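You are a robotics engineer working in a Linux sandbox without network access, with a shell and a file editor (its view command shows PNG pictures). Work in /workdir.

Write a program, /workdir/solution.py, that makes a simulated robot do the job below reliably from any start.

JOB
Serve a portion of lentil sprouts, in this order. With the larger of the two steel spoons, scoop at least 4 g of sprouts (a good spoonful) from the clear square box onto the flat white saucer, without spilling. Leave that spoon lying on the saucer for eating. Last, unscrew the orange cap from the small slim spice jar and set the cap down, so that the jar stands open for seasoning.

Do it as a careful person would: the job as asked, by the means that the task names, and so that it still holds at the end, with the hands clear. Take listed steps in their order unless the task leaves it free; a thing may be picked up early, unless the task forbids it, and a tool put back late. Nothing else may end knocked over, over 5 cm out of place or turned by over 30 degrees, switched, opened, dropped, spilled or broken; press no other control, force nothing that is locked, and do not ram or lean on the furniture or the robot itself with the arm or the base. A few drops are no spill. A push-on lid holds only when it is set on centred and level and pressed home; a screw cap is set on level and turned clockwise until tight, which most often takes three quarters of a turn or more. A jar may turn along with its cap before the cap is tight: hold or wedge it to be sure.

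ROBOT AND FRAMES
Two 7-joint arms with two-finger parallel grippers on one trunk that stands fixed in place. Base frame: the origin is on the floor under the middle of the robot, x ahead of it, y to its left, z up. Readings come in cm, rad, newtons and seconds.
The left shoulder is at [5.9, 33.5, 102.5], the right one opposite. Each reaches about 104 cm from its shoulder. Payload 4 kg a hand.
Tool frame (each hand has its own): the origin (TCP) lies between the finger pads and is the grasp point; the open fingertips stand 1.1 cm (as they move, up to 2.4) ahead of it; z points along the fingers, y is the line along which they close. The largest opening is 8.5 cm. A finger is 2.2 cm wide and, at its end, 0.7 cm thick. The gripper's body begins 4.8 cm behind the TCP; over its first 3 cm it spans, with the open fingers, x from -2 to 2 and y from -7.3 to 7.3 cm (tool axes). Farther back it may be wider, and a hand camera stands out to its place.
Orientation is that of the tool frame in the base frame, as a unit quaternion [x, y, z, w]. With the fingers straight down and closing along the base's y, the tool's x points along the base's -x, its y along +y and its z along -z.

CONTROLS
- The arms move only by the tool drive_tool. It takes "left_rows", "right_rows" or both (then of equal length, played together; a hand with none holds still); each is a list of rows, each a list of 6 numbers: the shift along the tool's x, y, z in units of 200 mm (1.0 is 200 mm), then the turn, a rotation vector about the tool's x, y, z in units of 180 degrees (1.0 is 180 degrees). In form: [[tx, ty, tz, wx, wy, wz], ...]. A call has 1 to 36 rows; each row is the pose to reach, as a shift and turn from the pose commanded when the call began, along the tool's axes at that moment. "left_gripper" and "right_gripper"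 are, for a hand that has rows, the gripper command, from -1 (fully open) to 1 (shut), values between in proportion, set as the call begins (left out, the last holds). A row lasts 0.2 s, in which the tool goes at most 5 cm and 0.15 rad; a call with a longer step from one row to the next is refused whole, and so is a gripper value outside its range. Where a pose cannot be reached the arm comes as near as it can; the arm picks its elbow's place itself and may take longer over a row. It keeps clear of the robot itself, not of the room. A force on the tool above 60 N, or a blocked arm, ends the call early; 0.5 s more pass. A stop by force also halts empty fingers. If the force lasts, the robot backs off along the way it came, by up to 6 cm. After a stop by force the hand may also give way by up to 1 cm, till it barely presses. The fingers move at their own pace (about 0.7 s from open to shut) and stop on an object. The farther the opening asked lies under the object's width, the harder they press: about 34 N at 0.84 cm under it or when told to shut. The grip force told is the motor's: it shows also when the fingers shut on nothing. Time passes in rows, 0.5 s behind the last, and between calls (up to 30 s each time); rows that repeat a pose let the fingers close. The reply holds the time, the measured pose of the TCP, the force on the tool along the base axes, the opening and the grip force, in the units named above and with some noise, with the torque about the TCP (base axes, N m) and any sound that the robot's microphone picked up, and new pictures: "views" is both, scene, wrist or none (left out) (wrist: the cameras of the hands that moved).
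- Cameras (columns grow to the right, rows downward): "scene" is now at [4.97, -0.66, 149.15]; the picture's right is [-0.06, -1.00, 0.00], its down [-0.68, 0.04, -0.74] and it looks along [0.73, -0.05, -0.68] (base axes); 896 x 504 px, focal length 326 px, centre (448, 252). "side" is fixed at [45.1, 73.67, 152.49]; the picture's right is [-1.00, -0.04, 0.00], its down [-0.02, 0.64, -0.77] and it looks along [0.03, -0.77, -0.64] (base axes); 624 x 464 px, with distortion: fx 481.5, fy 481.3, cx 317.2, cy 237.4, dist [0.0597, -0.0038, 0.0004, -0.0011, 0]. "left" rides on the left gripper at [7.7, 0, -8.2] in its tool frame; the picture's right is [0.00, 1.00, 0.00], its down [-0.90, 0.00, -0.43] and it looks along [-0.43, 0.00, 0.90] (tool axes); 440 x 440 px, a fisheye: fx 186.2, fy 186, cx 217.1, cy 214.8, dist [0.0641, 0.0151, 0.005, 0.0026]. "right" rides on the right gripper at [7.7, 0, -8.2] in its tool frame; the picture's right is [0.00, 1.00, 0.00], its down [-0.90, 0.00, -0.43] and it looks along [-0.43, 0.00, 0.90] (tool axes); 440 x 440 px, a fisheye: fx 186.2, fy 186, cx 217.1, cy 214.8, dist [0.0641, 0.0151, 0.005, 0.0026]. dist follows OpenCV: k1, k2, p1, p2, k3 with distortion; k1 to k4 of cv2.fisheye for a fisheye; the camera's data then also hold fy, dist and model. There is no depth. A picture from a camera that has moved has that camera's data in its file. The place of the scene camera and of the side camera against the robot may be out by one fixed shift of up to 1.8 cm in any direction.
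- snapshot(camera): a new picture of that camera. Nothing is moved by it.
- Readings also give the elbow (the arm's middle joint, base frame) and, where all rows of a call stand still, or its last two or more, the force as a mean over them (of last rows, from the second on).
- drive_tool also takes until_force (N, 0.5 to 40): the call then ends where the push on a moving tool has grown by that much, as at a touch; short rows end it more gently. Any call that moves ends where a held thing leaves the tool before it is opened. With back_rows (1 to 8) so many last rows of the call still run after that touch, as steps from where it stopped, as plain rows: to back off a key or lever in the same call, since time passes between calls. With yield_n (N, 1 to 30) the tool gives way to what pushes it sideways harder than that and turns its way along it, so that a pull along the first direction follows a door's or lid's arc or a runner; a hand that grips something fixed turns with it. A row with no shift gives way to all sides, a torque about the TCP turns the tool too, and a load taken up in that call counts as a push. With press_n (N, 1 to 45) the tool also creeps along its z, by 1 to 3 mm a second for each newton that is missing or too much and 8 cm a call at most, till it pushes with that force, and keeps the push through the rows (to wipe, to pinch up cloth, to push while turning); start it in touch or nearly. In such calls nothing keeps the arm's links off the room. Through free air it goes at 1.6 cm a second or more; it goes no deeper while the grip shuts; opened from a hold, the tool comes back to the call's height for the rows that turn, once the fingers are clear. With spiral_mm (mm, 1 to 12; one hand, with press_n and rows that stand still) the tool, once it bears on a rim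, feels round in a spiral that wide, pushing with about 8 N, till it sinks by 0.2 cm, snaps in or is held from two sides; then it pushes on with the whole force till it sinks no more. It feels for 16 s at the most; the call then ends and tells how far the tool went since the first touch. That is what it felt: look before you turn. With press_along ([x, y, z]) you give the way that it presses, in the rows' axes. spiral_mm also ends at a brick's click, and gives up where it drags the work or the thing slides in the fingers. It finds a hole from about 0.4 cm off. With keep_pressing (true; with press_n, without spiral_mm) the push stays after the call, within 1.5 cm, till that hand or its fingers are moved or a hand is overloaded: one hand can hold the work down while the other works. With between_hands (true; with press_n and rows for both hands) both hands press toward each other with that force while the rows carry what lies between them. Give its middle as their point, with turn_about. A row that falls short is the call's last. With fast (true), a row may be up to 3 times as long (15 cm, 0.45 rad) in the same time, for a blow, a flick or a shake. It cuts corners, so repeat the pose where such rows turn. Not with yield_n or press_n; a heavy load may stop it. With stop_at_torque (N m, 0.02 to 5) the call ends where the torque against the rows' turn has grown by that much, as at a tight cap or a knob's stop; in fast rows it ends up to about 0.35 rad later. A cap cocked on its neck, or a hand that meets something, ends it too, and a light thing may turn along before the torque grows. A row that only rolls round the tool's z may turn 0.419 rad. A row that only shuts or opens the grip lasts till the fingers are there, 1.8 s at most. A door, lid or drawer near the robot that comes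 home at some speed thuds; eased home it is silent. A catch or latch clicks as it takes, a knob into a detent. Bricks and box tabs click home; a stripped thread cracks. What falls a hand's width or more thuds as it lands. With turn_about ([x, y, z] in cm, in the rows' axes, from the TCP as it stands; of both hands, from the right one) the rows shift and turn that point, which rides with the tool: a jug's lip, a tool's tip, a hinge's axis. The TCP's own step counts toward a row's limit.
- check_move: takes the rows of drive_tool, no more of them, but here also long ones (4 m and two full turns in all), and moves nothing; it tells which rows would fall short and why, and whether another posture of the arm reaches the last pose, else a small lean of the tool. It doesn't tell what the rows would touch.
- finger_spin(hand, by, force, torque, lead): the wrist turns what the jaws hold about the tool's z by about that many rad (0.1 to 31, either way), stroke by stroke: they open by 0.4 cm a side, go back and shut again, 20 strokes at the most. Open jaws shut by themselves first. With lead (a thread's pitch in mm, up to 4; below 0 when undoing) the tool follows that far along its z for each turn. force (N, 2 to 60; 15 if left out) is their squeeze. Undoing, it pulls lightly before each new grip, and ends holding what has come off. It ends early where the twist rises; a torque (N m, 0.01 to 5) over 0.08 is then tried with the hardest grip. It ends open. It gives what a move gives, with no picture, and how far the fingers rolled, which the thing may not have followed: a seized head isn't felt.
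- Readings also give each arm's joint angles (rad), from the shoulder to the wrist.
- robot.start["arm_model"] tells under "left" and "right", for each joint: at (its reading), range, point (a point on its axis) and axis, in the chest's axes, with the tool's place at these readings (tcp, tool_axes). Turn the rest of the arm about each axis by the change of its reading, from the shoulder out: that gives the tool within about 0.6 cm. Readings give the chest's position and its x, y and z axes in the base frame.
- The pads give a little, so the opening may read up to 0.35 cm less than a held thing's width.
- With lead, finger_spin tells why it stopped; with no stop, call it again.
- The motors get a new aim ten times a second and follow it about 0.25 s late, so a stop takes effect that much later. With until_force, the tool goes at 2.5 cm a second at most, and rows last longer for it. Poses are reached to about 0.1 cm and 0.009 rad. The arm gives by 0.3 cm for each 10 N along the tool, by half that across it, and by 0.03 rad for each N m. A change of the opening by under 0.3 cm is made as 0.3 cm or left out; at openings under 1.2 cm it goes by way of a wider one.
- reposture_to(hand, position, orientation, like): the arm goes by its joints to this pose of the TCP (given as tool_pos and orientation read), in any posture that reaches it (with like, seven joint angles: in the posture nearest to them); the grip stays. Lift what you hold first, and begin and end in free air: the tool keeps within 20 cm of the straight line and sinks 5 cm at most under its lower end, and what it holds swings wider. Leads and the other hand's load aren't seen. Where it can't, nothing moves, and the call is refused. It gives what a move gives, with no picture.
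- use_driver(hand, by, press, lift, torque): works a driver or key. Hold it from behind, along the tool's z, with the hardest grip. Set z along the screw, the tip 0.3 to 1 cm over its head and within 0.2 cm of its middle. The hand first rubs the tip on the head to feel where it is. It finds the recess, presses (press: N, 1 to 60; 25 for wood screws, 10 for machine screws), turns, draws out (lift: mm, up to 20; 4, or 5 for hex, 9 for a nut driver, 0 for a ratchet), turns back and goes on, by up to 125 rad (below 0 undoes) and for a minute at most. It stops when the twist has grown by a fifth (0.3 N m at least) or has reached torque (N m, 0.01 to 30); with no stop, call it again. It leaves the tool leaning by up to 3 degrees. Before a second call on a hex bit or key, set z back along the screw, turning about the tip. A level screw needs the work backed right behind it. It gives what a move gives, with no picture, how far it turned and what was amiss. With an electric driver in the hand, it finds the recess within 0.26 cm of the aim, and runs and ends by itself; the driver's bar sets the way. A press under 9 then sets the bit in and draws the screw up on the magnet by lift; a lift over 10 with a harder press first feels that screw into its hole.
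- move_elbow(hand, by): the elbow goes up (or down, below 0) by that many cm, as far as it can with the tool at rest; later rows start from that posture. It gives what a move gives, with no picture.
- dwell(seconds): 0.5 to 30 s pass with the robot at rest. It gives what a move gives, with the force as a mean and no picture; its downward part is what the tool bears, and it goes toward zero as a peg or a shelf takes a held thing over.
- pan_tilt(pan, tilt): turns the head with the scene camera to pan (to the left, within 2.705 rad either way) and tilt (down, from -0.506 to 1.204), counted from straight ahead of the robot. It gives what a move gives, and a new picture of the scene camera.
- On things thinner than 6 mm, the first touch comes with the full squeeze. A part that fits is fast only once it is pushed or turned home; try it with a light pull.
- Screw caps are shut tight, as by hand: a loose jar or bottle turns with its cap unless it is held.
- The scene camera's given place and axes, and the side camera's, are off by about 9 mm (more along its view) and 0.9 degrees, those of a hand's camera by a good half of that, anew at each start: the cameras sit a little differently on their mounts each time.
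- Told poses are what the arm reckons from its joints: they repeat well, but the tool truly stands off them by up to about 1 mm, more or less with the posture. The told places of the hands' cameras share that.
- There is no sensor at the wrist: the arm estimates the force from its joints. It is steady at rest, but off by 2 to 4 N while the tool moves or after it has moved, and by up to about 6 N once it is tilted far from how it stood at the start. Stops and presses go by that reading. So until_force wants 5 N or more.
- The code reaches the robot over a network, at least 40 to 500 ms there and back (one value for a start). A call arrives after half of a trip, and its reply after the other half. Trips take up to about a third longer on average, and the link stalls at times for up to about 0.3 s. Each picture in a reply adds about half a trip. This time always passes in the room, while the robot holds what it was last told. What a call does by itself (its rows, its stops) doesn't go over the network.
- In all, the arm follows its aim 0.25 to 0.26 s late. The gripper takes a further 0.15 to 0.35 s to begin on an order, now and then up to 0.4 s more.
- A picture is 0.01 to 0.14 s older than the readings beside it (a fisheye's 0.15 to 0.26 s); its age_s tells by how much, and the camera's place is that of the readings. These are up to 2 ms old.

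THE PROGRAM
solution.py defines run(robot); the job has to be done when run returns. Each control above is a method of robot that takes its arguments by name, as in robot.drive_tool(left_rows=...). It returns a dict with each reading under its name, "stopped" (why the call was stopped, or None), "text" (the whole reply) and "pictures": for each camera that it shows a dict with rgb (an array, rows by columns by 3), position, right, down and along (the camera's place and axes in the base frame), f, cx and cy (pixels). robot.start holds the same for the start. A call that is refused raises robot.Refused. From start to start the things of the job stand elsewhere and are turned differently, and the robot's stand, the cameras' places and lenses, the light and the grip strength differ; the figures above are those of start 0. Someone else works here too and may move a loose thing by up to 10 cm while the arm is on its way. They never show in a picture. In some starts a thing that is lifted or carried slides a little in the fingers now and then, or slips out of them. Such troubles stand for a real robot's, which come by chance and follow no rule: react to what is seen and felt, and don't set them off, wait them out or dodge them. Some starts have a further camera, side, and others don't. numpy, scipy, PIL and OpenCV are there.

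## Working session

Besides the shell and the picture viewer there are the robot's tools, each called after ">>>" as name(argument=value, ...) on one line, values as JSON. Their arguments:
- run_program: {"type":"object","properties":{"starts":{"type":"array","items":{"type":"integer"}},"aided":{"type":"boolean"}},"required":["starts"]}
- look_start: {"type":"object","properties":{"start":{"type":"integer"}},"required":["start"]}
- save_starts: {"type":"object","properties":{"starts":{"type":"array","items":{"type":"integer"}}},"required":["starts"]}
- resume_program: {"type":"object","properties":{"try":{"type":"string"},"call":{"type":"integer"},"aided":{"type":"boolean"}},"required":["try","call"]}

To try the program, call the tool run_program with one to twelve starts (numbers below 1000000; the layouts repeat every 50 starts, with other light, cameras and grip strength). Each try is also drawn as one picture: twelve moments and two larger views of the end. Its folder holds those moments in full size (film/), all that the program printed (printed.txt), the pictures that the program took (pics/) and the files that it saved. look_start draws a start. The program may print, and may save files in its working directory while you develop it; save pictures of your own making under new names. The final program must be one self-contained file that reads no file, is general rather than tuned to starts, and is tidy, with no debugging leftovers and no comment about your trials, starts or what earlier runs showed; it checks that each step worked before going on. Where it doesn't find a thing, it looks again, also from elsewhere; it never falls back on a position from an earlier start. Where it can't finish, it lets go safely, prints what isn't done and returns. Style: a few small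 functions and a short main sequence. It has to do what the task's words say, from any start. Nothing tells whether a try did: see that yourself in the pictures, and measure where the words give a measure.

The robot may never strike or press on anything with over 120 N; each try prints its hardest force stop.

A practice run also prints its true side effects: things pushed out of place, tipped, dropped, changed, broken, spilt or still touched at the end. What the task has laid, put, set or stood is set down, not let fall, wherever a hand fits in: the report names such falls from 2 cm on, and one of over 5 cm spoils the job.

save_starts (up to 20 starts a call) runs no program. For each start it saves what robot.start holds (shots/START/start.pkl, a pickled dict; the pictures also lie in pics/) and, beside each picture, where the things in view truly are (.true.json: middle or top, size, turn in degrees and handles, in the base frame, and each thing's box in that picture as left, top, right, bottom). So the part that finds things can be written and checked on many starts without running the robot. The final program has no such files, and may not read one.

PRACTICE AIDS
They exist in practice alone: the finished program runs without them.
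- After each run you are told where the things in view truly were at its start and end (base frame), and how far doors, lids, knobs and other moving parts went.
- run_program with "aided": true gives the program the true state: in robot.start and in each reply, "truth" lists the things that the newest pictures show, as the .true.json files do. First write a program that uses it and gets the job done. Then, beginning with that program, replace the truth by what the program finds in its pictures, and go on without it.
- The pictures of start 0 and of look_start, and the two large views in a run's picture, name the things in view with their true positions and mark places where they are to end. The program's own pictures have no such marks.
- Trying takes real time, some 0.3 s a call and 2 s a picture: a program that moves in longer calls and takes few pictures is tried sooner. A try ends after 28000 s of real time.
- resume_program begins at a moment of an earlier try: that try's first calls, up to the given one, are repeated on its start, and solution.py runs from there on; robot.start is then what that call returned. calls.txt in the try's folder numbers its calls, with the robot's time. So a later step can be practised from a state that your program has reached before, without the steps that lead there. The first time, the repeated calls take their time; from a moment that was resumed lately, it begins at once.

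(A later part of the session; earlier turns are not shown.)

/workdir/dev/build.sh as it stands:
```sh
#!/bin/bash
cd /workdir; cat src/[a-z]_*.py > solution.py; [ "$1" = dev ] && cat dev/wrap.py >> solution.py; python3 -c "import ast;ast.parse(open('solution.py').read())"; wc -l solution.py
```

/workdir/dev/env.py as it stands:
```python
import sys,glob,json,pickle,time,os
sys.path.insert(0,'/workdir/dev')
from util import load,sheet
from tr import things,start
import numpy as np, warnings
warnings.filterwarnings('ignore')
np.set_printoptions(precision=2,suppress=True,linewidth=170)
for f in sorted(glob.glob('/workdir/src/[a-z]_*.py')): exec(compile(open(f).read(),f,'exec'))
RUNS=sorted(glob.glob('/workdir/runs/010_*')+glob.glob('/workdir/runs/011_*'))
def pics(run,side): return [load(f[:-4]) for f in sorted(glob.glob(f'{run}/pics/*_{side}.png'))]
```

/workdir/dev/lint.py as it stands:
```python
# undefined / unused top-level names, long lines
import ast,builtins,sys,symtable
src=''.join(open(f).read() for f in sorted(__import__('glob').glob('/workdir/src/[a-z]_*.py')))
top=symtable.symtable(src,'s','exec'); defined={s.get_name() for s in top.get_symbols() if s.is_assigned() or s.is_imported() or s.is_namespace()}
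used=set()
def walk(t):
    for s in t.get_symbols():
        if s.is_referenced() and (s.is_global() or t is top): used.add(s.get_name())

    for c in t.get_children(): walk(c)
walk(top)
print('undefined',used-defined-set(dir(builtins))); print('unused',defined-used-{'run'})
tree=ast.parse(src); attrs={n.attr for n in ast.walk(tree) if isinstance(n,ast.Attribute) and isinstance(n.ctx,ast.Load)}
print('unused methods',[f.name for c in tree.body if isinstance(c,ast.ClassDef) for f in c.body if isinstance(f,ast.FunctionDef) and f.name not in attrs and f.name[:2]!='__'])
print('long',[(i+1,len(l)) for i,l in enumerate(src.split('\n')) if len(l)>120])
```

```bash
cd /workdir && cat dev/wrap.py && cat dev/force_drag.py && cd dev && python3 lint.py; cd .. && dev/build.sh dev && timeout 500 python3 dev/t_mock.py 3 | tail -20
```

```text
# ---- dev logging
import traceback, pickle
_run, _fit, _calibrate = run, fit, calibrate
LOG = open('log.txt', 'w'); TRUTH = {}; NOW = [0, 0]
def log(*a): print(f'{NOW[0]:3d} {NOW[1]:5.1f}', *a, file=LOG, flush=True)
np.set_printoptions(precision=2, suppress=True, linewidth=170)
class Proxy:
    def __init__(s, robot): s.r = robot; s.start = robot.start; s.Refused = robot.Refused; s.note(robot.start)
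    def note(s, r):
        for t in r.get('truth', []):
            old = TRUTH.get(t['name'])
            if old and t['name'] not in ('spoon', 'lid', 'spice jar', 'lemon') and np.linalg.norm(np.subtract(old['centre'], t['centre'])) > 0.25: log('MOVED', t['name'], old['centre'], t['centre'], t.get('yaw'))
            TRUTH[t['name']] = t
    def __getattr__(s, name):
        f = getattr(s.r, name)
        def call(**k):
            try: r = f(**k)
            except s.Refused as e: log('REFUSED', name, str(e)[:80]); raise
            if name != 'check_move': NOW[0] += 1
            NOW[1] = r.get('time', NOW[1]); s.note(r)
            if name == 'drive_tool':
                side = 'left' if 'left_rows' in k else 'right'
                log('  go', side[0], len(k[side + '_rows']), np.array(r[side + '_tool_pos']), 'w', r[side + '_grip_width'], 'F', np.array(r[side + '_wrist_force']).round(0), 'Tz', r[side + '_torque'][2], 'q', np.array(r[side + '_joint angles'])[4:], 'el', round(r[side + '_elbow'][2]), r['stopped'] or '', 'REACH' * ('reach' in r['text']))
                if r['stopped'] and 'until_force' not in k: log('TEXT', r['text'][:300].replace('\n', ' | '))
            if name == 'reposture_to': log('REPOSTURE', k['hand'], np.array(r[k['hand'] + '_joint angles']), r['stopped'])
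            if name == 'check_move' and 'fall short' in r['text']: log('  check', r['text'][:110].replace('\n', ' '))
            return r
        return call
def error(shape, pose):
    t = TRUTH.get({'spice jar': 'lid'}.get(shape.name, shape.name))
    if not t or not pose: return str(pose and pose.place)
    c = pose.carry(np.array({'spoon': [-6.5, 0, .9], 'spice jar': [0, 0, 9.4], 'saucer': [0, 0, .9], 'sprout box': [0, 0, 3.3]}[shape.name]))
    return f"true {t['centre']} y{t['yaw']} t{t['tilt']} err {c - t['centre']}" + (f" {np.degrees(wrap(pose.heading - deg(t['yaw']))):.0f}deg" if shape is SPOON else '')
RATED = []
def fit(view, shape, guess, freedom=None):
    pose, rated = _fit(view, shape, guess, freedom); RATED.append(rated)
    if freedom: log('INHAND', shape.name, error(shape, pose), f'r{rated:.2f}', 'shift', pose.place - guess.place)
    return pose, rated
def calibrate(p, m):
    mount, n = _calibrate(p, m); log('CAL', mount[:3], np.degrees(mount[3:]), n); return mount, n
def traced(owner, name, after):
    f = owner[name] if isinstance(owner, dict) else getattr(owner, name)
    def g(*a, **k):
        RATED.clear(); out = f(*a, **k); after(out, *a); return out
    if isinstance(owner, dict): owner[name] = g
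    else: setattr(owner, name, g)
G = globals()
def held(arm):
    t = TRUTH.get('spoon')
    return f"| held {arm.pose.inverse().carry(np.array(t['centre']))} t{t['tilt']}" if t and arm.rest else ''
traced(Kitchen, 'look', lambda out, k, arm, shape: log('LOOK', shape.name, f'off {out:.1f}', error(shape, k.where[shape]), f'r{max(RATED):.2f} n{len(RATED)}', held(arm)))
traced(Arm, 'confirm', lambda out, arm, what, *a: log('CONFIRM', what))
traced(Arm, 'view', lambda out, arm: log('  VIEW', arm.side))
traced(Kitchen, 'search', lambda out, k, shape: log('SEARCH', shape.name, error(shape, out)))
def surveyed(out, k, *a):
    for shape, pose in k.where.items(): log('SURVEY', shape.name, error(shape, pose))
    pickle.dump(dict(where={s.name: tuple(p) for s, p in k.where.items()}, bare=k.bare, left=k.left.mount, right=k.right.mount), open('survey.pkl', 'wb'))
traced(Kitchen, 'survey', surveyed)
traced(G, 'covered', lambda out, k, left, by: log('GRAMS', 'steel' if left > 0 else 'sprouts', 'area', round(out, 1), TRUTH.get('spoon', {}).get('centre'), TRUTH.get('spoon', {}).get('yaw')))
traced(G, 'seen_spoon', lambda out, arm, lean, tint: log('SEEN', tint.__name__, 'w', arm.width, 'dip', round(np.degrees(np.arcsin(out.axes[0, 2]) - lean)), 'pitch', round(-np.degrees(np.arcsin((arm.pose @ out.inverse()).axes[2, 0]))), error(SPOON, arm.pose @ out.inverse())))
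traced(G, 'plan_spoon_grasp', lambda out, k: log('PLAN spoon', out[1][0].place, out[1][0].axes[:, 2], out[1][1] and (out[1][1].place, round(np.degrees(out[1][1].heading)))))
traced(G, 'plan_drag', lambda out, k: log('PLAN drag', out[1][0].place, out[1][0].axes[:, 2], round(np.degrees(out[1][0].heading)), out[1][1]))
traced(G, 'press_handle', lambda out, *a: log('PRESSED'))
traced(G, 'bowl_is_full', lambda out, *a: log('FULL', out, TRUTH.get('spoon', {}).get('tilt')))
traced(G, 'plan_bowl_path', lambda out, k, shape, *a: log('PLAN', shape.name, round(np.degrees(out[0].heading)), 'lean', round(np.degrees(np.arcsin(out[1].axes[2, 0])))))
traced(G, 'plan_jar_grasp', lambda out, k: log('PLAN jar', round(np.degrees(out[0][0].heading)), 'room', round(k.room((k.where[JAR] @ out[0][-1]).carry(hand_points(JAR_OPENING)), JAR), 1)))
traced(G, 'cap_place', lambda out, k, g, way, gr: log('PLAN cap', out.place, round(np.degrees(out.heading)), 'work', way[0].place[:2], round(np.degrees((way[0] @ g).heading)), 'h', jar_way(k, g, way[0], way[-1], gr)[0], 'mid', way[6].place[:2]))
traced(G, 'cap_is_down', lambda out, k: log('CAPDOWN', out))
def _peek(arm, tag):
    if arm.side == 'right' and arm.aim[1] > 0 and arm.width < 3: arm.view(); t = TRUTH.get('spoon', {}); log(tag, t.get('centre'), t.get('yaw'), t.get('tilt'))
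_release = Arm.release
def _rel(self, *a): _peek(self, 'PRE'); _release(self, *a); _peek(self, 'POST')
Arm.release = _rel
_init = Trouble.__init__
def _tr(self, *a): log('TROUBLE', *a); _init(self, *a)
Trouble.__init__ = _tr
def run(robot):
    try: _run(Proxy(robot))
    except Exception: log(traceback.format_exc()); print(traceback.format_exc()[-300:])
    log('END', {n: (t['centre'], t['yaw'], t['tilt']) for n, t in TRUTH.items() if n in ('spoon', 'saucer', 'lid', 'spice jar', 'sprout box')})

_psg = plan_spoon_grasp; _FORCED = []
def plan_spoon_grasp(k):
    if not _FORCED and k.where[SPOON].place[0] > 68: _FORCED.append(1); raise NoGrasp('test drag')
    return _psg(k)
undefined set()
unused {'spoon_press'}
unused methods []
long []
1285 solution.py
3 0 135 215 99 [ 30.   50.  114.   -0.    0.   -0.9] [ 75.79  -8.09 110.     1.13  -0.55   1.12]
```

```bash
cd /workdir && cat dev/force_drag.py >> solution.py && cp -r src /tmp/src_030
```

```text
(no output)
```

>>> run_program(starts=[200,154,161,172,225,177,173,210,211,227,204,222], aided=true)

```text
start 200: the program ran to its end; ended at 310 s after 158 calls; force stops 0; side effects: none; picture: runs/030_start200/film.png
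truly, at the start (base frame, cm): spoon middle [51.6, -15.6, 90.9], turned -35.0 degrees; sprout box middle [56.0, 3.1, 93.3], turned -90.0 degrees; saucer middle [51.6, 31.1, 90.9], turned 74.0 degrees; spice jar middle [74.3, -0.3, 95.0], turned -140.0 degrees; lid middle [74.3, -0.3, 99.4], turned -140.0 degrees
truly, at the end (base frame, cm): spoon middle [46.0, 31.0, 91.8], turned 21.0 degrees; sprout box middle [56.0, 3.1, 93.3], turned -90.0 degrees; saucer middle [51.6, 31.1, 90.9], turned 74.0 degrees; spice jar middle [74.5, -0.3, 95.0], turned -141.0 degrees; kitchen scale middle [77.5, -33.2, 90.9], turned -90.0 degrees; box lid middle [100.0, -8.0, 90.5], turned -90.0 degrees; kitchen scale tare button middle [68.9, -38.7, 91.9], slid to -0.0 (shut 0.0, open 0.2); lid middle [43.6, 13.8, 90.9], turned -180.0 degrees; bottle cap middle [88.4, 29.3, 108.6], turned -70.0 degrees; lentil jar middle [105.0, -28.5, 93.9], turned -90.0 degrees; oil bottle middle [88.4, 29.3, 99.6], turned -70.0 degrees; dial middle [100.0, -40.0, 94.8], turned to 0.0 degrees (shut 0.0, open 355.0)
truly, parts that move: top counter drawer slides from 0 (shut) to 475 (open) mm: 0 at the start, 0 to 0 on the way, 0 at the end; mill head turns from 0 (shut) to 360 (open) degrees: 0 at the start, 0 to 0 on the way, 0 at the end; kitchen scale tare button slides from 0 (shut) to 2 (open) mm: -0 at the start, -0 to -0 on the way, -0 at the end; dial turns from 0 (shut) to 355 (open) degrees: 0 at the start, 0 to 0 on the way, 0 at the end; left bowl cupboard door turns from 0 (shut) to 108 (open) degrees: 0 at the start, 0 to 0 on the way, 0 at the end

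start 154: the program ran to its end; ended at 253 s after 130 calls; force stops 0; side effects: none; picture: runs/030_start154/film.png
truly, at the start (base frame, cm): spoon middle [47.0, -28.8, 90.9], turned 153.0 degrees; sprout box middle [51.0, -7.1, 93.3], turned -90.0 degrees; saucer middle [46.9, 15.7, 90.9], turned 61.0 degrees; spice jar middle [66.5, -8.5, 95.0], turned 179.0 degrees; lid middle [66.5, -8.5, 99.4], turned 179.0 degrees
truly, at the end (base frame, cm): spoon middle [41.5, 16.4, 91.8], turned 17.0 degrees; sprout box middle [51.0, -7.1, 93.3], turned -90.0 degrees; saucer middle [46.9, 15.7, 90.9], turned 61.0 degrees; spice jar middle [66.5, -8.5, 95.0], turned 178.0 degrees; kitchen scale middle [72.5, -38.2, 90.9], turned -90.0 degrees; kitchen scale tare button middle [63.9, -43.7, 91.9], slid to -0.0 (shut 0.0, open 0.2); box lid middle [95.0, -13.0, 90.5], turned -90.0 degrees; dial middle [95.0, -45.0, 94.8], turned to 0.0 degrees (shut 0.0, open 355.0); lid middle [62.4, 21.5, 90.9], turned 115.0 degrees; kitchen timer middle [95.0, -45.0, 91.7], turned -90.0 degrees; bottle cap middle [83.4, 24.3, 108.6], turned -70.0 degrees
truly, parts that move: kitchen scale tare button slides from 0 (shut) to 2 (open) mm: -0 at the start, -0 to -0 on the way, -0 at the end; mill head turns from 0 (shut) to 360 (open) degrees: 0 at the start, 0 to 0 on the way, 0 at the end; top counter drawer slides from 0 (shut) to 475 (open) mm: 0 at the start, 0 to 0 on the way, 0 at the end; dial turns from 0 (shut) to 355 (open) degrees: 0 at the start, 0 to 0 on the way, 0 at the end

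start 161: the program ran to its end; ended at 249 s after 134 calls; force stops 0; side effects: none; picture: runs/030_start161/film.png
truly, at the start (base frame, cm): spoon middle [52.6, -20.7, 90.9], turned 39.0 degrees; sprout box middle [57.4, -1.5, 93.3], turned 90.0 degrees; saucer middle [51.8, 20.0, 90.9], turned -87.0 degrees; spice jar middle [73.9, -2.1, 95.0], turned -117.0 degrees; lid middle [73.9, -2.1, 99.4], turned -117.0 degrees
truly, at the end (base frame, cm): spoon middle [46.3, 20.9, 91.8], turned 20.0 degrees; sprout box middle [57.4, -1.5, 93.3], turned 90.0 degrees; saucer middle [51.8, 20.0, 90.9], turned -87.0 degrees; spice jar middle [73.9, -3.2, 95.0], turned -115.0 degrees; box lid middle [100.0, -13.0, 90.5], turned -90.0 degrees; kitchen scale middle [77.5, -38.2, 90.9], turned -90.0 degrees; bottle cap middle [88.4, 24.3, 108.6], turned -70.0 degrees; kitchen scale tare button middle [68.9, -43.7, 91.9], slid to -0.0 (shut 0.0, open 0.2); oil bottle middle [88.4, 24.3, 99.6], turned -70.0 degrees; jar lid middle [105.0, -33.5, 97.4], turned -90.0 degrees; lentil jar middle [105.0, -33.5, 93.9], turned -90.0 degrees; lid middle [64.1, 35.7, 90.9], turned -161.0 degrees; cupboard lamp switch rocker middle [118.4, -13.0, 114.3], turned to -7.0 degrees (shut -7.0, open 7.0)
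truly, parts that move: top counter drawer slides from 0 (shut) to 475 (open) mm: 0 at the start, 0 to 0 on the way, 0 at the end; mill head turns from 0 (shut) to 360 (open) degrees: 0 at the start, 0 to 0 on the way, 0 at the end; kitchen scale tare button slides from 0 (shut) to 2 (open) mm: -0 at the start, -0 to -0 on the way, -0 at the end; dial turns from 0 (shut) to 355 (open) degrees: 0 at the start, 0 to 0 on the way, 0 at the end; second counter drawer slides from 0 (shut) to 475 (open) mm: 0 at the start, 0 to 0 on the way, 0 at the end; cupboard lamp switch rocker turns from -7 (shut) to 7 (open) degrees: -7 at the start, -7 to -7 on the way, -7 at the end

start 172: the program ran to its end; ended at 356 s after 176 calls; force stops 0; side effects: none; picture: runs/030_start172/film.png
truly, at the start (base frame, cm): spoon middle [49.1, -30.3, 90.9], turned -104.0 degrees; sprout box middle [56.0, -5.3, 93.3], turned -90.0 degrees; saucer middle [56.0, 15.9, 90.9], turned -26.0 degrees; spice jar middle [73.1, -2.2, 95.0], turned -179.0 degrees; lid middle [73.1, -2.2, 99.4], turned -179.0 degrees; kitchen scale tare button middle [68.9, -43.7, 91.9], slid to -0.0 (shut 0.0, open 0.2)
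truly, at the end (base frame, cm): spoon middle [50.7, 17.2, 91.8], turned 13.0 degrees; sprout box middle [56.0, -5.3, 93.3], turned -90.0 degrees; saucer middle [56.0, 15.9, 90.9], turned -27.0 degrees; spice jar middle [73.2, -2.2, 95.0], turned -179.0 degrees; box lid middle [100.0, -13.0, 90.5], turned -90.0 degrees; kitchen scale middle [77.5, -38.2, 90.9], turned -90.0 degrees; bottle cap middle [88.4, 24.3, 108.6], turned -70.0 degrees; kitchen scale tare button middle [68.9, -43.7, 91.9], slid to -0.0 (shut 0.0, open 0.2); oil bottle middle [88.4, 24.3, 99.6], turned -70.0 degrees; jar lid middle [105.0, -33.5, 97.4], turned -90.0 degrees; lid middle [59.1, 31.8, 90.9], turned 128.0 degrees; lentil jar middle [105.0, -33.5, 93.9], turned -90.0 degrees
truly, parts that move: kitchen scale tare button slides from 0 (shut) to 2 (open) mm: -0 at the start, -0 to -0 on the way, -0 at the end; mill head turns from 0 (shut) to 360 (open) degrees: 0 at the start, 0 to 0 on the way, 0 at the end; top counter drawer slides from 0 (shut) to 475 (open) mm: 0 at the start, 0 to 0 on the way, 0 at the end; dial turns from 0 (shut) to 355 (open) degrees: 0 at the start, 0 to 0 on the way, 0 at the end; second counter drawer slides from 0 (shut) to 475 (open) mm: 0 at the start, 0 to 0 on the way, 0 at the end
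Trouble: the right hand has lost what it held

start 225: the program ran to its end; ended at 256 s after 151 calls; force stops 0; side effects: none; picture: runs/030_start225/film.png
truly, at the start (base frame, cm): spoon middle [50.9, -32.8, 90.9], turned 175.0 degrees; sprout box middle [59.1, -1.2, 93.3], turned 175.0 degrees; saucer middle [53.3, 20.7, 90.9], turned 158.0 degrees; spice jar middle [85.2, 11.0, 95.0], turned 68.0 degrees; kitchen scale tare button middle [68.9, -38.7, 91.9], slid to -0.0 (shut 0.0, open 0.2); kitchen scale middle [77.5, -33.2, 90.9], turned -90.0 degrees; tumbler middle [75.0, 40.5, 94.6], turned -90.0 degrees; lid middle [85.2, 11.0, 99.4], turned 68.0 degrees
truly, at the end (base frame, cm): spoon middle [47.9, 21.6, 91.8], turned 18.0 degrees; sprout box middle [59.1, -1.2, 93.3], turned 175.0 degrees; saucer middle [53.3, 20.7, 90.9], turned 158.0 degrees; spice jar middle [85.2, 11.0, 95.0], turned 67.0 degrees; bottle cap middle [88.4, 29.3, 108.6], turned -70.0 degrees; box lid middle [100.0, -8.0, 90.5], turned -90.0 degrees; oil bottle middle [88.4, 29.3, 99.6], turned -70.0 degrees; cupboard lamp switch rocker middle [118.5, -8.0, 114.3], turned to -7.0 degrees (shut -7.0, open 7.0); jar lid middle [105.0, -28.5, 97.4], turned -90.0 degrees; lid middle [63.2, 40.9, 90.9], turned -20.0 degrees; lemon middle [105.5, 34.3, 95.8], turned 50.0 degrees; tumbler middle [75.0, 40.5, 94.6], turned -90.0 degrees; kitchen scale middle [77.5, -33.2, 90.9], turned -90.0 degrees; fruit dish middle [102.5, 36.3, 93.8], turned -90.0 degrees; lentil jar middle [105.0, -28.5, 93.9], turned -90.0 degrees; lemon middle [101.3, 39.7, 95.8], turned -10.0 degrees
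truly, parts that move: kitchen scale tare button slides from 0 (shut) to 2 (open) mm: -0 at the start, -0 to -0 on the way, -0 at the end; mill head turns from 0 (shut) to 360 (open) degrees: 0 at the start, 0 to 0 on the way, 0 at the end; top counter drawer slides from 0 (shut) to 475 (open) mm: 0 at the start, 0 to 0 on the way, 0 at the end; right bowl cupboard door turns from 0 (shut) to 108 (open) degrees: 0 at the start, 0 to 0 on the way, 0 at the end; cupboard lamp switch rocker turns from -7 (shut) to 7 (open) degrees: -7 at the start, -7 to -7 on the way, -7 at the end; second counter drawer slides from 0 (shut) to 475 (open) mm: 0 at the start, 0 to 0 on the way, 0 at the end

start 177: the program ran to its end; ended at 231 s after 131 calls; force stops 0; side effects: none; picture: runs/030_start177/film.png
truly, at the start (base frame, cm): spoon middle [58.5, -26.2, 90.9], turned 97.0 degrees; sprout box middle [56.0, -3.5, 93.3], turned -90.0 degrees; saucer middle [47.8, 17.8, 90.9], turned -85.0 degrees; spice jar middle [70.5, 14.0, 95.0], turned 133.0 degrees; kitchen scale tare button middle [68.9, -43.7, 91.9], slid to -0.0 (shut 0.0, open 0.2); lid middle [70.5, 14.0, 99.4], turned 133.0 degrees
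truly, at the end (base frame, cm): spoon middle [42.4, 18.4, 91.8], turned 19.0 degrees; sprout box middle [56.0, -3.5, 93.3], turned -90.0 degrees; saucer middle [47.8, 17.8, 90.9], turned -83.0 degrees; spice jar middle [70.5, 14.0, 95.0], turned 133.0 degrees; bottle cap middle [88.4, 24.3, 108.6], turned -70.0 degrees; oil bottle middle [88.4, 24.3, 99.6], turned -70.0 degrees; lid middle [60.3, 29.7, 90.9], turned 47.0 degrees; tumbler middle [75.0, 38.5, 94.6], turned -90.0 degrees; box lid middle [100.0, -13.0, 90.5], turned -90.0 degrees; fruit dish middle [102.5, 31.3, 93.8], turned -90.0 degrees; lemon middle [105.5, 29.3, 95.8], turned 50.0 degrees; lemon middle [101.3, 34.7, 95.8], turned -10.0 degrees
truly, parts that move: kitchen scale tare button slides from 0 (shut) to 2 (open) mm: -0 at the start, -0 to -0 on the way, -0 at the end; top counter drawer slides from 0 (shut) to 475 (open) mm: 0 at the start, 0 to 0 on the way, 0 at the end; mill head turns from 0 (shut) to 360 (open) degrees: 0 at the start, 0 to 0 on the way, 0 at the end; dial turns from 0 (shut) to 355 (open) degrees: 0 at the start, 0 to 0 on the way, 0 at the end; second counter drawer slides from 0 (shut) to 475 (open) mm: 0 at the start, 0 to 0 on the way, 0 at the end

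start 173: the program ran to its end; ended at 250 s after 140 calls; force stops 0; side effects: none; picture: runs/030_start173/film.png
truly, at the start (base frame, cm): spoon middle [65.4, -18.0, 90.9], turned 138.0 degrees; sprout box middle [50.0, 3.0, 93.3], turned -90.0 degrees; saucer middle [53.6, 21.6, 90.9], turned 90.0 degrees; spice jar middle [61.0, 34.0, 95.0], turned 127.0 degrees; kitchen scale tare button middle [68.9, -43.7, 91.9], slid to -0.0 (shut 0.0, open 0.2); cereal bowl middle [76.0, -58.0, 93.4], turned -90.0 degrees; sponge middle [70.0, -74.5, 91.6]; kitchen scale middle [77.5, -38.2, 90.9], turned -90.0 degrees; lid middle [61.0, 34.0, 99.4], turned 127.0 degrees
truly, at the end (base frame, cm): spoon middle [44.7, 20.9, 91.3], turned -4.0 degrees; sprout box middle [50.0, 3.0, 93.3], turned -90.0 degrees; saucer middle [53.5, 21.6, 90.9], turned 90.0 degrees; spice jar middle [61.2, 34.0, 95.0], turned 127.0 degrees; lid middle [66.9, 26.2, 90.9], turned 85.0 degrees; tumbler middle [69.0, 45.0, 94.6], turned -90.0 degrees; teaspoon middle [67.0, 55.0, 90.7], turned 10.0 degrees; bottle cap middle [88.4, 24.3, 108.6], turned -70.0 degrees; oil bottle middle [88.4, 24.3, 99.6], turned -70.0 degrees; mill head middle [78.0, 61.0, 102.1], turned to 0.0 degrees (shut 0.0, open 360.0); top counter drawer middle [62.7, 53.0, 77.8], slid to 0.0 (shut 0.0, open 47.5); pepper mill middle [78.0, 61.0, 95.1], turned -90.0 degrees
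truly, parts that move: kitchen scale tare button slides from 0 (shut) to 2 (open) mm: -0 at the start, -0 to -0 on the way, -0 at the end; mill head turns from 0 (shut) to 360 (open) degrees: 0 at the start, 0 to 0 on the way, 0 at the end; top counter drawer slides from 0 (shut) to 475 (open) mm: 0 at the start, 0 to 0 on the way, 0 at the end; dial turns from 0 (shut) to 355 (open) degrees: 0 at the start, 0 to 0 on the way, 0 at the end; second counter drawer slides from 0 (shut) to 475 (open) mm: 0 at the start, 0 to 0 on the way, 0 at the end

start 210: the program ran to its end; ended at 281 s after 159 calls; force stops 0; side effects: none; picture: runs/030_start210/film.png
truly, at the start (base frame, cm): spoon middle [76.8, -22.8, 90.9], turned -102.0 degrees; sprout box middle [50.5, -6.7, 93.3], turned 86.0 degrees; saucer middle [47.5, 19.5, 90.9], turned 136.0 degrees; spice jar middle [78.8, 23.0, 95.0], turned 51.0 degrees; kitchen scale tare button middle [68.9, -48.7, 91.9], slid to -0.0 (shut 0.0, open 0.2)
truly, at the end (base frame, cm): spoon middle [41.9, 19.9, 91.8], turned 22.0 degrees; sprout box middle [50.5, -6.7, 93.3], turned 86.0 degrees; saucer middle [47.5, 19.5, 90.9], turned 136.0 degrees; spice jar middle [78.8, 23.0, 95.0], turned 51.0 degrees; bottle cap middle [88.4, 19.3, 108.6], turned -70.0 degrees; oil bottle middle [88.4, 19.3, 99.6], turned -70.0 degrees; tumbler middle [75.0, 33.6, 94.6], turned -90.0 degrees; lid middle [60.5, 31.0, 90.9], turned -17.0 degrees; lemon middle [101.3, 29.7, 95.8], turned -10.0 degrees; fruit dish middle [102.5, 26.3, 93.8], turned -90.0 degrees; lemon middle [105.5, 24.3, 95.8], turned 50.0 degrees; teaspoon middle [73.0, 43.6, 90.7], turned 10.0 degrees; mill head middle [84.0,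 49.6, 102.1], turned to 0.0 degrees (shut 0.0, open 360.0); pepper mill middle [84.0, 49.6, 95.1], turned -90.0 degrees; box lid middle [100.0, -18.0, 90.5], turned -90.0 degrees
truly, parts that move: kitchen scale tare button slides from 0 (shut) to 2 (open) mm: -0 at the start, -0 to -0 on the way, -0 at the end; mill head turns from 0 (shut) to 360 (open) degrees: 0 at the start, 0 to 0 on the way, 0 at the end; top counter drawer slides from 0 (shut) to 475 (open) mm: 0 at the start, 0 to 0 on the way, 0 at the end; dial turns from 0 (shut) to 355 (open) degrees: 0 at the start, 0 to 0 on the way, 0 at the end; cupboard lamp switch rocker turns from -7 (shut) to 7 (open) degrees: -7 at the start, -7 to -7 on the way, -7 at the end; second counter drawer slides from 0 (shut) to 475 (open) mm: 0 at the start, 0 to 0 on the way, 0 at the end

start 211: the program ran to its end; ended at 238 s after 130 calls; force stops 0; side effects: none; picture: runs/030_start211/film.png
truly, at the start (base frame, cm): spoon middle [52.6, -20.7, 90.9], turned 39.0 degrees; sprout box middle [57.4, -1.5, 93.3], turned 90.0 degrees; saucer middle [51.8, 20.0, 90.9], turned -87.0 degrees; spice jar middle [73.9, -2.1, 95.0], turned -117.0 degrees
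truly, at the end (base frame, cm): spoon middle [45.9, 20.7, 91.7], turned 17.0 degrees; sprout box middle [57.4, -1.5, 93.3], turned 90.0 degrees; saucer middle [51.8, 20.0, 90.9], turned -87.0 degrees; spice jar middle [73.9, -2.1, 95.0], turned -116.0 degrees; box lid middle [100.0, -13.0, 90.5], turned -90.0 degrees; kitchen scale middle [77.5, -38.2, 90.9], turned -90.0 degrees; bottle cap middle [88.4, 24.3, 108.6], turned -70.0 degrees; kitchen scale tare button middle [68.9, -43.7, 91.9], slid to -0.0 (shut 0.0, open 0.2); oil bottle middle [88.4, 24.3, 99.6], turned -70.0 degrees; jar lid middle [105.0, -33.5, 97.4], turned -90.0 degrees; lentil jar middle [105.0, -33.5, 93.9], turned -90.0 degrees; lid middle [61.8, 33.8, 90.9], turned -170.0 degrees; cupboard lamp switch rocker middle [118.4, -13.0, 114.3], turned to -7.0 degrees (shut -7.0, open 7.0)
truly, parts that move: top counter drawer slides from 0 (shut) to 475 (open) mm: 0 at the start, 0 to 0 on the way, 0 at the end; mill head turns from 0 (shut) to 360 (open) degrees: 0 at the start, 0 to 0 on the way, 0 at the end; kitchen scale tare button slides from 0 (shut) to 2 (open) mm: -0 at the start, -0 to -0 on the way, -0 at the end; dial turns from 0 (shut) to 355 (open) degrees: 0 at the start, 0 to 0 on the way, 0 at the end; second counter drawer slides from 0 (shut) to 475 (open) mm: 0 at the start, 0 to 0 on the way, 0 at the end; cupboard lamp switch rocker turns from -7 (shut) to 7 (open) degrees: -7 at the start, -7 to -7 on the way, -7 at the end

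start 227: the program ran to its end; ended at 217 s after 131 calls; force stops 0; side effects: none; picture: runs/030_start227/film.png
truly, at the start (base frame, cm): spoon middle [58.5, -26.2, 90.9], turned 97.0 degrees; sprout box middle [56.0, -3.5, 93.3], turned -90.0 degrees; saucer middle [47.8, 17.8, 90.9], turned -85.0 degrees; spice jar middle [70.5, 14.0, 95.0], turned 133.0 degrees; lid middle [70.5, 14.0, 99.4], turned 133.0 degrees; kitchen scale tare button middle [68.9, -43.7, 91.9], slid to -0.0 (shut 0.0, open 0.2); tumbler middle [75.0, 38.5, 94.6], turned -90.0 degrees
truly, at the end (base frame, cm): spoon middle [41.2, 18.1, 91.7], turned 15.0 degrees; sprout box middle [56.0, -3.5, 93.3], turned -90.0 degrees; saucer middle [47.8, 17.8, 90.9], turned -85.0 degrees; spice jar middle [70.5, 14.0, 95.0], turned 134.0 degrees; bottle cap middle [88.4, 24.3, 108.6], turned -70.0 degrees; oil bottle middle [88.4, 24.3, 99.6], turned -70.0 degrees; lid middle [58.5, 28.2, 90.9], turned 46.0 degrees; tumbler middle [75.0, 38.5, 94.6], turned -90.0 degrees; box lid middle [100.0, -13.0, 90.5], turned -90.0 degrees; fruit dish middle [102.5, 31.3, 93.8], turned -90.0 degrees; lemon middle [105.5, 29.3, 95.8], turned 50.0 degrees; lemon middle [101.3, 34.7, 95.8], turned -10.0 degrees
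truly, parts that move: kitchen scale tare button slides from 0 (shut) to 2 (open) mm: -0 at the start, -0 to -0 on the way, -0 at the end; top counter drawer slides from 0 (shut) to 475 (open) mm: 0 at the start, 0 to 0 on the way, 0 at the end; mill head turns from 0 (shut) to 360 (open) degrees: 0 at the start, 0 to 0 on the way, 0 at the end; dial turns from 0 (shut) to 355 (open) degrees: 0 at the start, 0 to 0 on the way, 0 at the end; second counter drawer slides from 0 (shut) to 475 (open) mm: 0 at the start, 0 to 0 on the way, 0 at the end

start 204: the program ran to its end; ended at 245 s after 133 calls; force stops 0; side effects: none; picture: runs/030_start204/film.png
truly, at the start (base frame, cm): spoon middle [47.0, -28.8, 90.9], turned 153.0 degrees; sprout box middle [51.0, -7.1, 93.3], turned -90.0 degrees; saucer middle [46.9, 15.7, 90.9], turned 61.0 degrees; spice jar middle [66.5, -8.5, 95.0], turned 179.0 degrees; lid middle [66.5, -8.5, 99.4], turned 179.0 degrees; kitchen scale middle [72.5, -38.2, 90.9], turned -90.0 degrees
truly, at the end (base frame, cm): spoon middle [41.5, 16.5, 91.8], turned 19.0 degrees; sprout box middle [51.0, -7.1, 93.3], turned -90.0 degrees; saucer middle [46.9, 15.7, 90.9], turned 61.0 degrees; spice jar middle [66.5, -8.5, 95.0], turned 179.0 degrees; kitchen scale middle [72.5, -38.2, 90.9], turned -90.0 degrees; box lid middle [95.0, -13.0, 90.5], turned -90.0 degrees; jar lid middle [100.0, -33.5, 97.4], turned -90.0 degrees; lentil jar middle [100.0, -33.5, 93.9], turned -90.0 degrees; lid middle [62.2, 21.6, 90.9], turned 128.0 degrees; cereal bowl middle [71.0, -58.0, 93.4], turned -90.0 degrees; bottle cap middle [83.4, 24.3, 108.6], turned -70.0 degrees; oil bottle middle [83.4, 24.3, 99.6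], turned -70.0 degrees
truly, parts that move: mill head turns from 0 (shut) to 360 (open) degrees: 0 at the start, 0 to 0 on the way, 0 at the end; top counter drawer slides from 0 (shut) to 475 (open) mm: 0 at the start, 0 to 0 on the way, 0 at the end; kitchen scale tare button slides from 0 (shut) to 2 (open) mm: -0 at the start, -0 to -0 on the way, -0 at the end; dial turns from 0 (shut) to 355 (open) degrees: 0 at the start, 0 to 0 on the way, 0 at the end

start 222: the program ran to its end; ended at 230 s after 133 calls; force stops 0; side effects: none; picture: runs/030_start222/film.png
truly, at the start (base frame, cm): spoon middle [49.1, -30.3, 90.9], turned -104.0 degrees; sprout box middle [56.0, -5.3, 93.3], turned -90.0 degrees; saucer middle [56.0, 15.9, 90.9], turned -26.0 degrees; spice jar middle [73.1, -2.2, 95.0], turned -179.0 degrees; lid middle [73.1, -2.2, 99.4], turned -179.0 degrees; tumbler middle [75.0, 36.7, 94.6], turned -90.0 degrees
truly, at the end (base frame, cm): spoon middle [50.9, 17.0, 91.8], turned 15.0 degrees; sprout box middle [56.0, -5.3, 93.3], turned -90.0 degrees; saucer middle [56.0, 16.0, 90.9], turned -24.0 degrees; spice jar middle [73.3, -3.2, 95.0], turned 171.0 degrees; box lid middle [100.0, -13.0, 90.5], turned -90.0 degrees; kitchen scale middle [77.5, -38.2, 90.9], turned -90.0 degrees; bottle cap middle [88.4, 24.3, 108.6], turned -70.0 degrees; kitchen scale tare button middle [68.9, -43.7, 91.9], slid to -0.0 (shut 0.0, open 0.2); oil bottle middle [88.4, 24.3, 99.6], turned -70.0 degrees; jar lid middle [105.0, -33.5, 97.4], turned -90.0 degrees; lid middle [59.6, 31.6, 90.9], turned 120.0 degrees; lentil jar middle [105.0, -33.5, 93.9], turned -90.0 degrees
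truly, parts that move: mill head turns from 0 (shut) to 360 (open) degrees: 0 at the start, 0 to 0 on the way, 0 at the end; top counter drawer slides from 0 (shut) to 475 (open) mm: 0 at the start, 0 to 0 on the way, 0 at the end; kitchen scale tare button slides from 0 (shut) to 2 (open) mm: -0 at the start, -0 to -0 on the way, -0 at the end; dial turns from 0 (shut) to 355 (open) degrees: 0 at the start, 0 to 0 on the way, 0 at the end; second counter drawer slides from 0 (shut) to 475 (open) mm: 0 at the start, 0 to 0 on the way, 0 at the end
```

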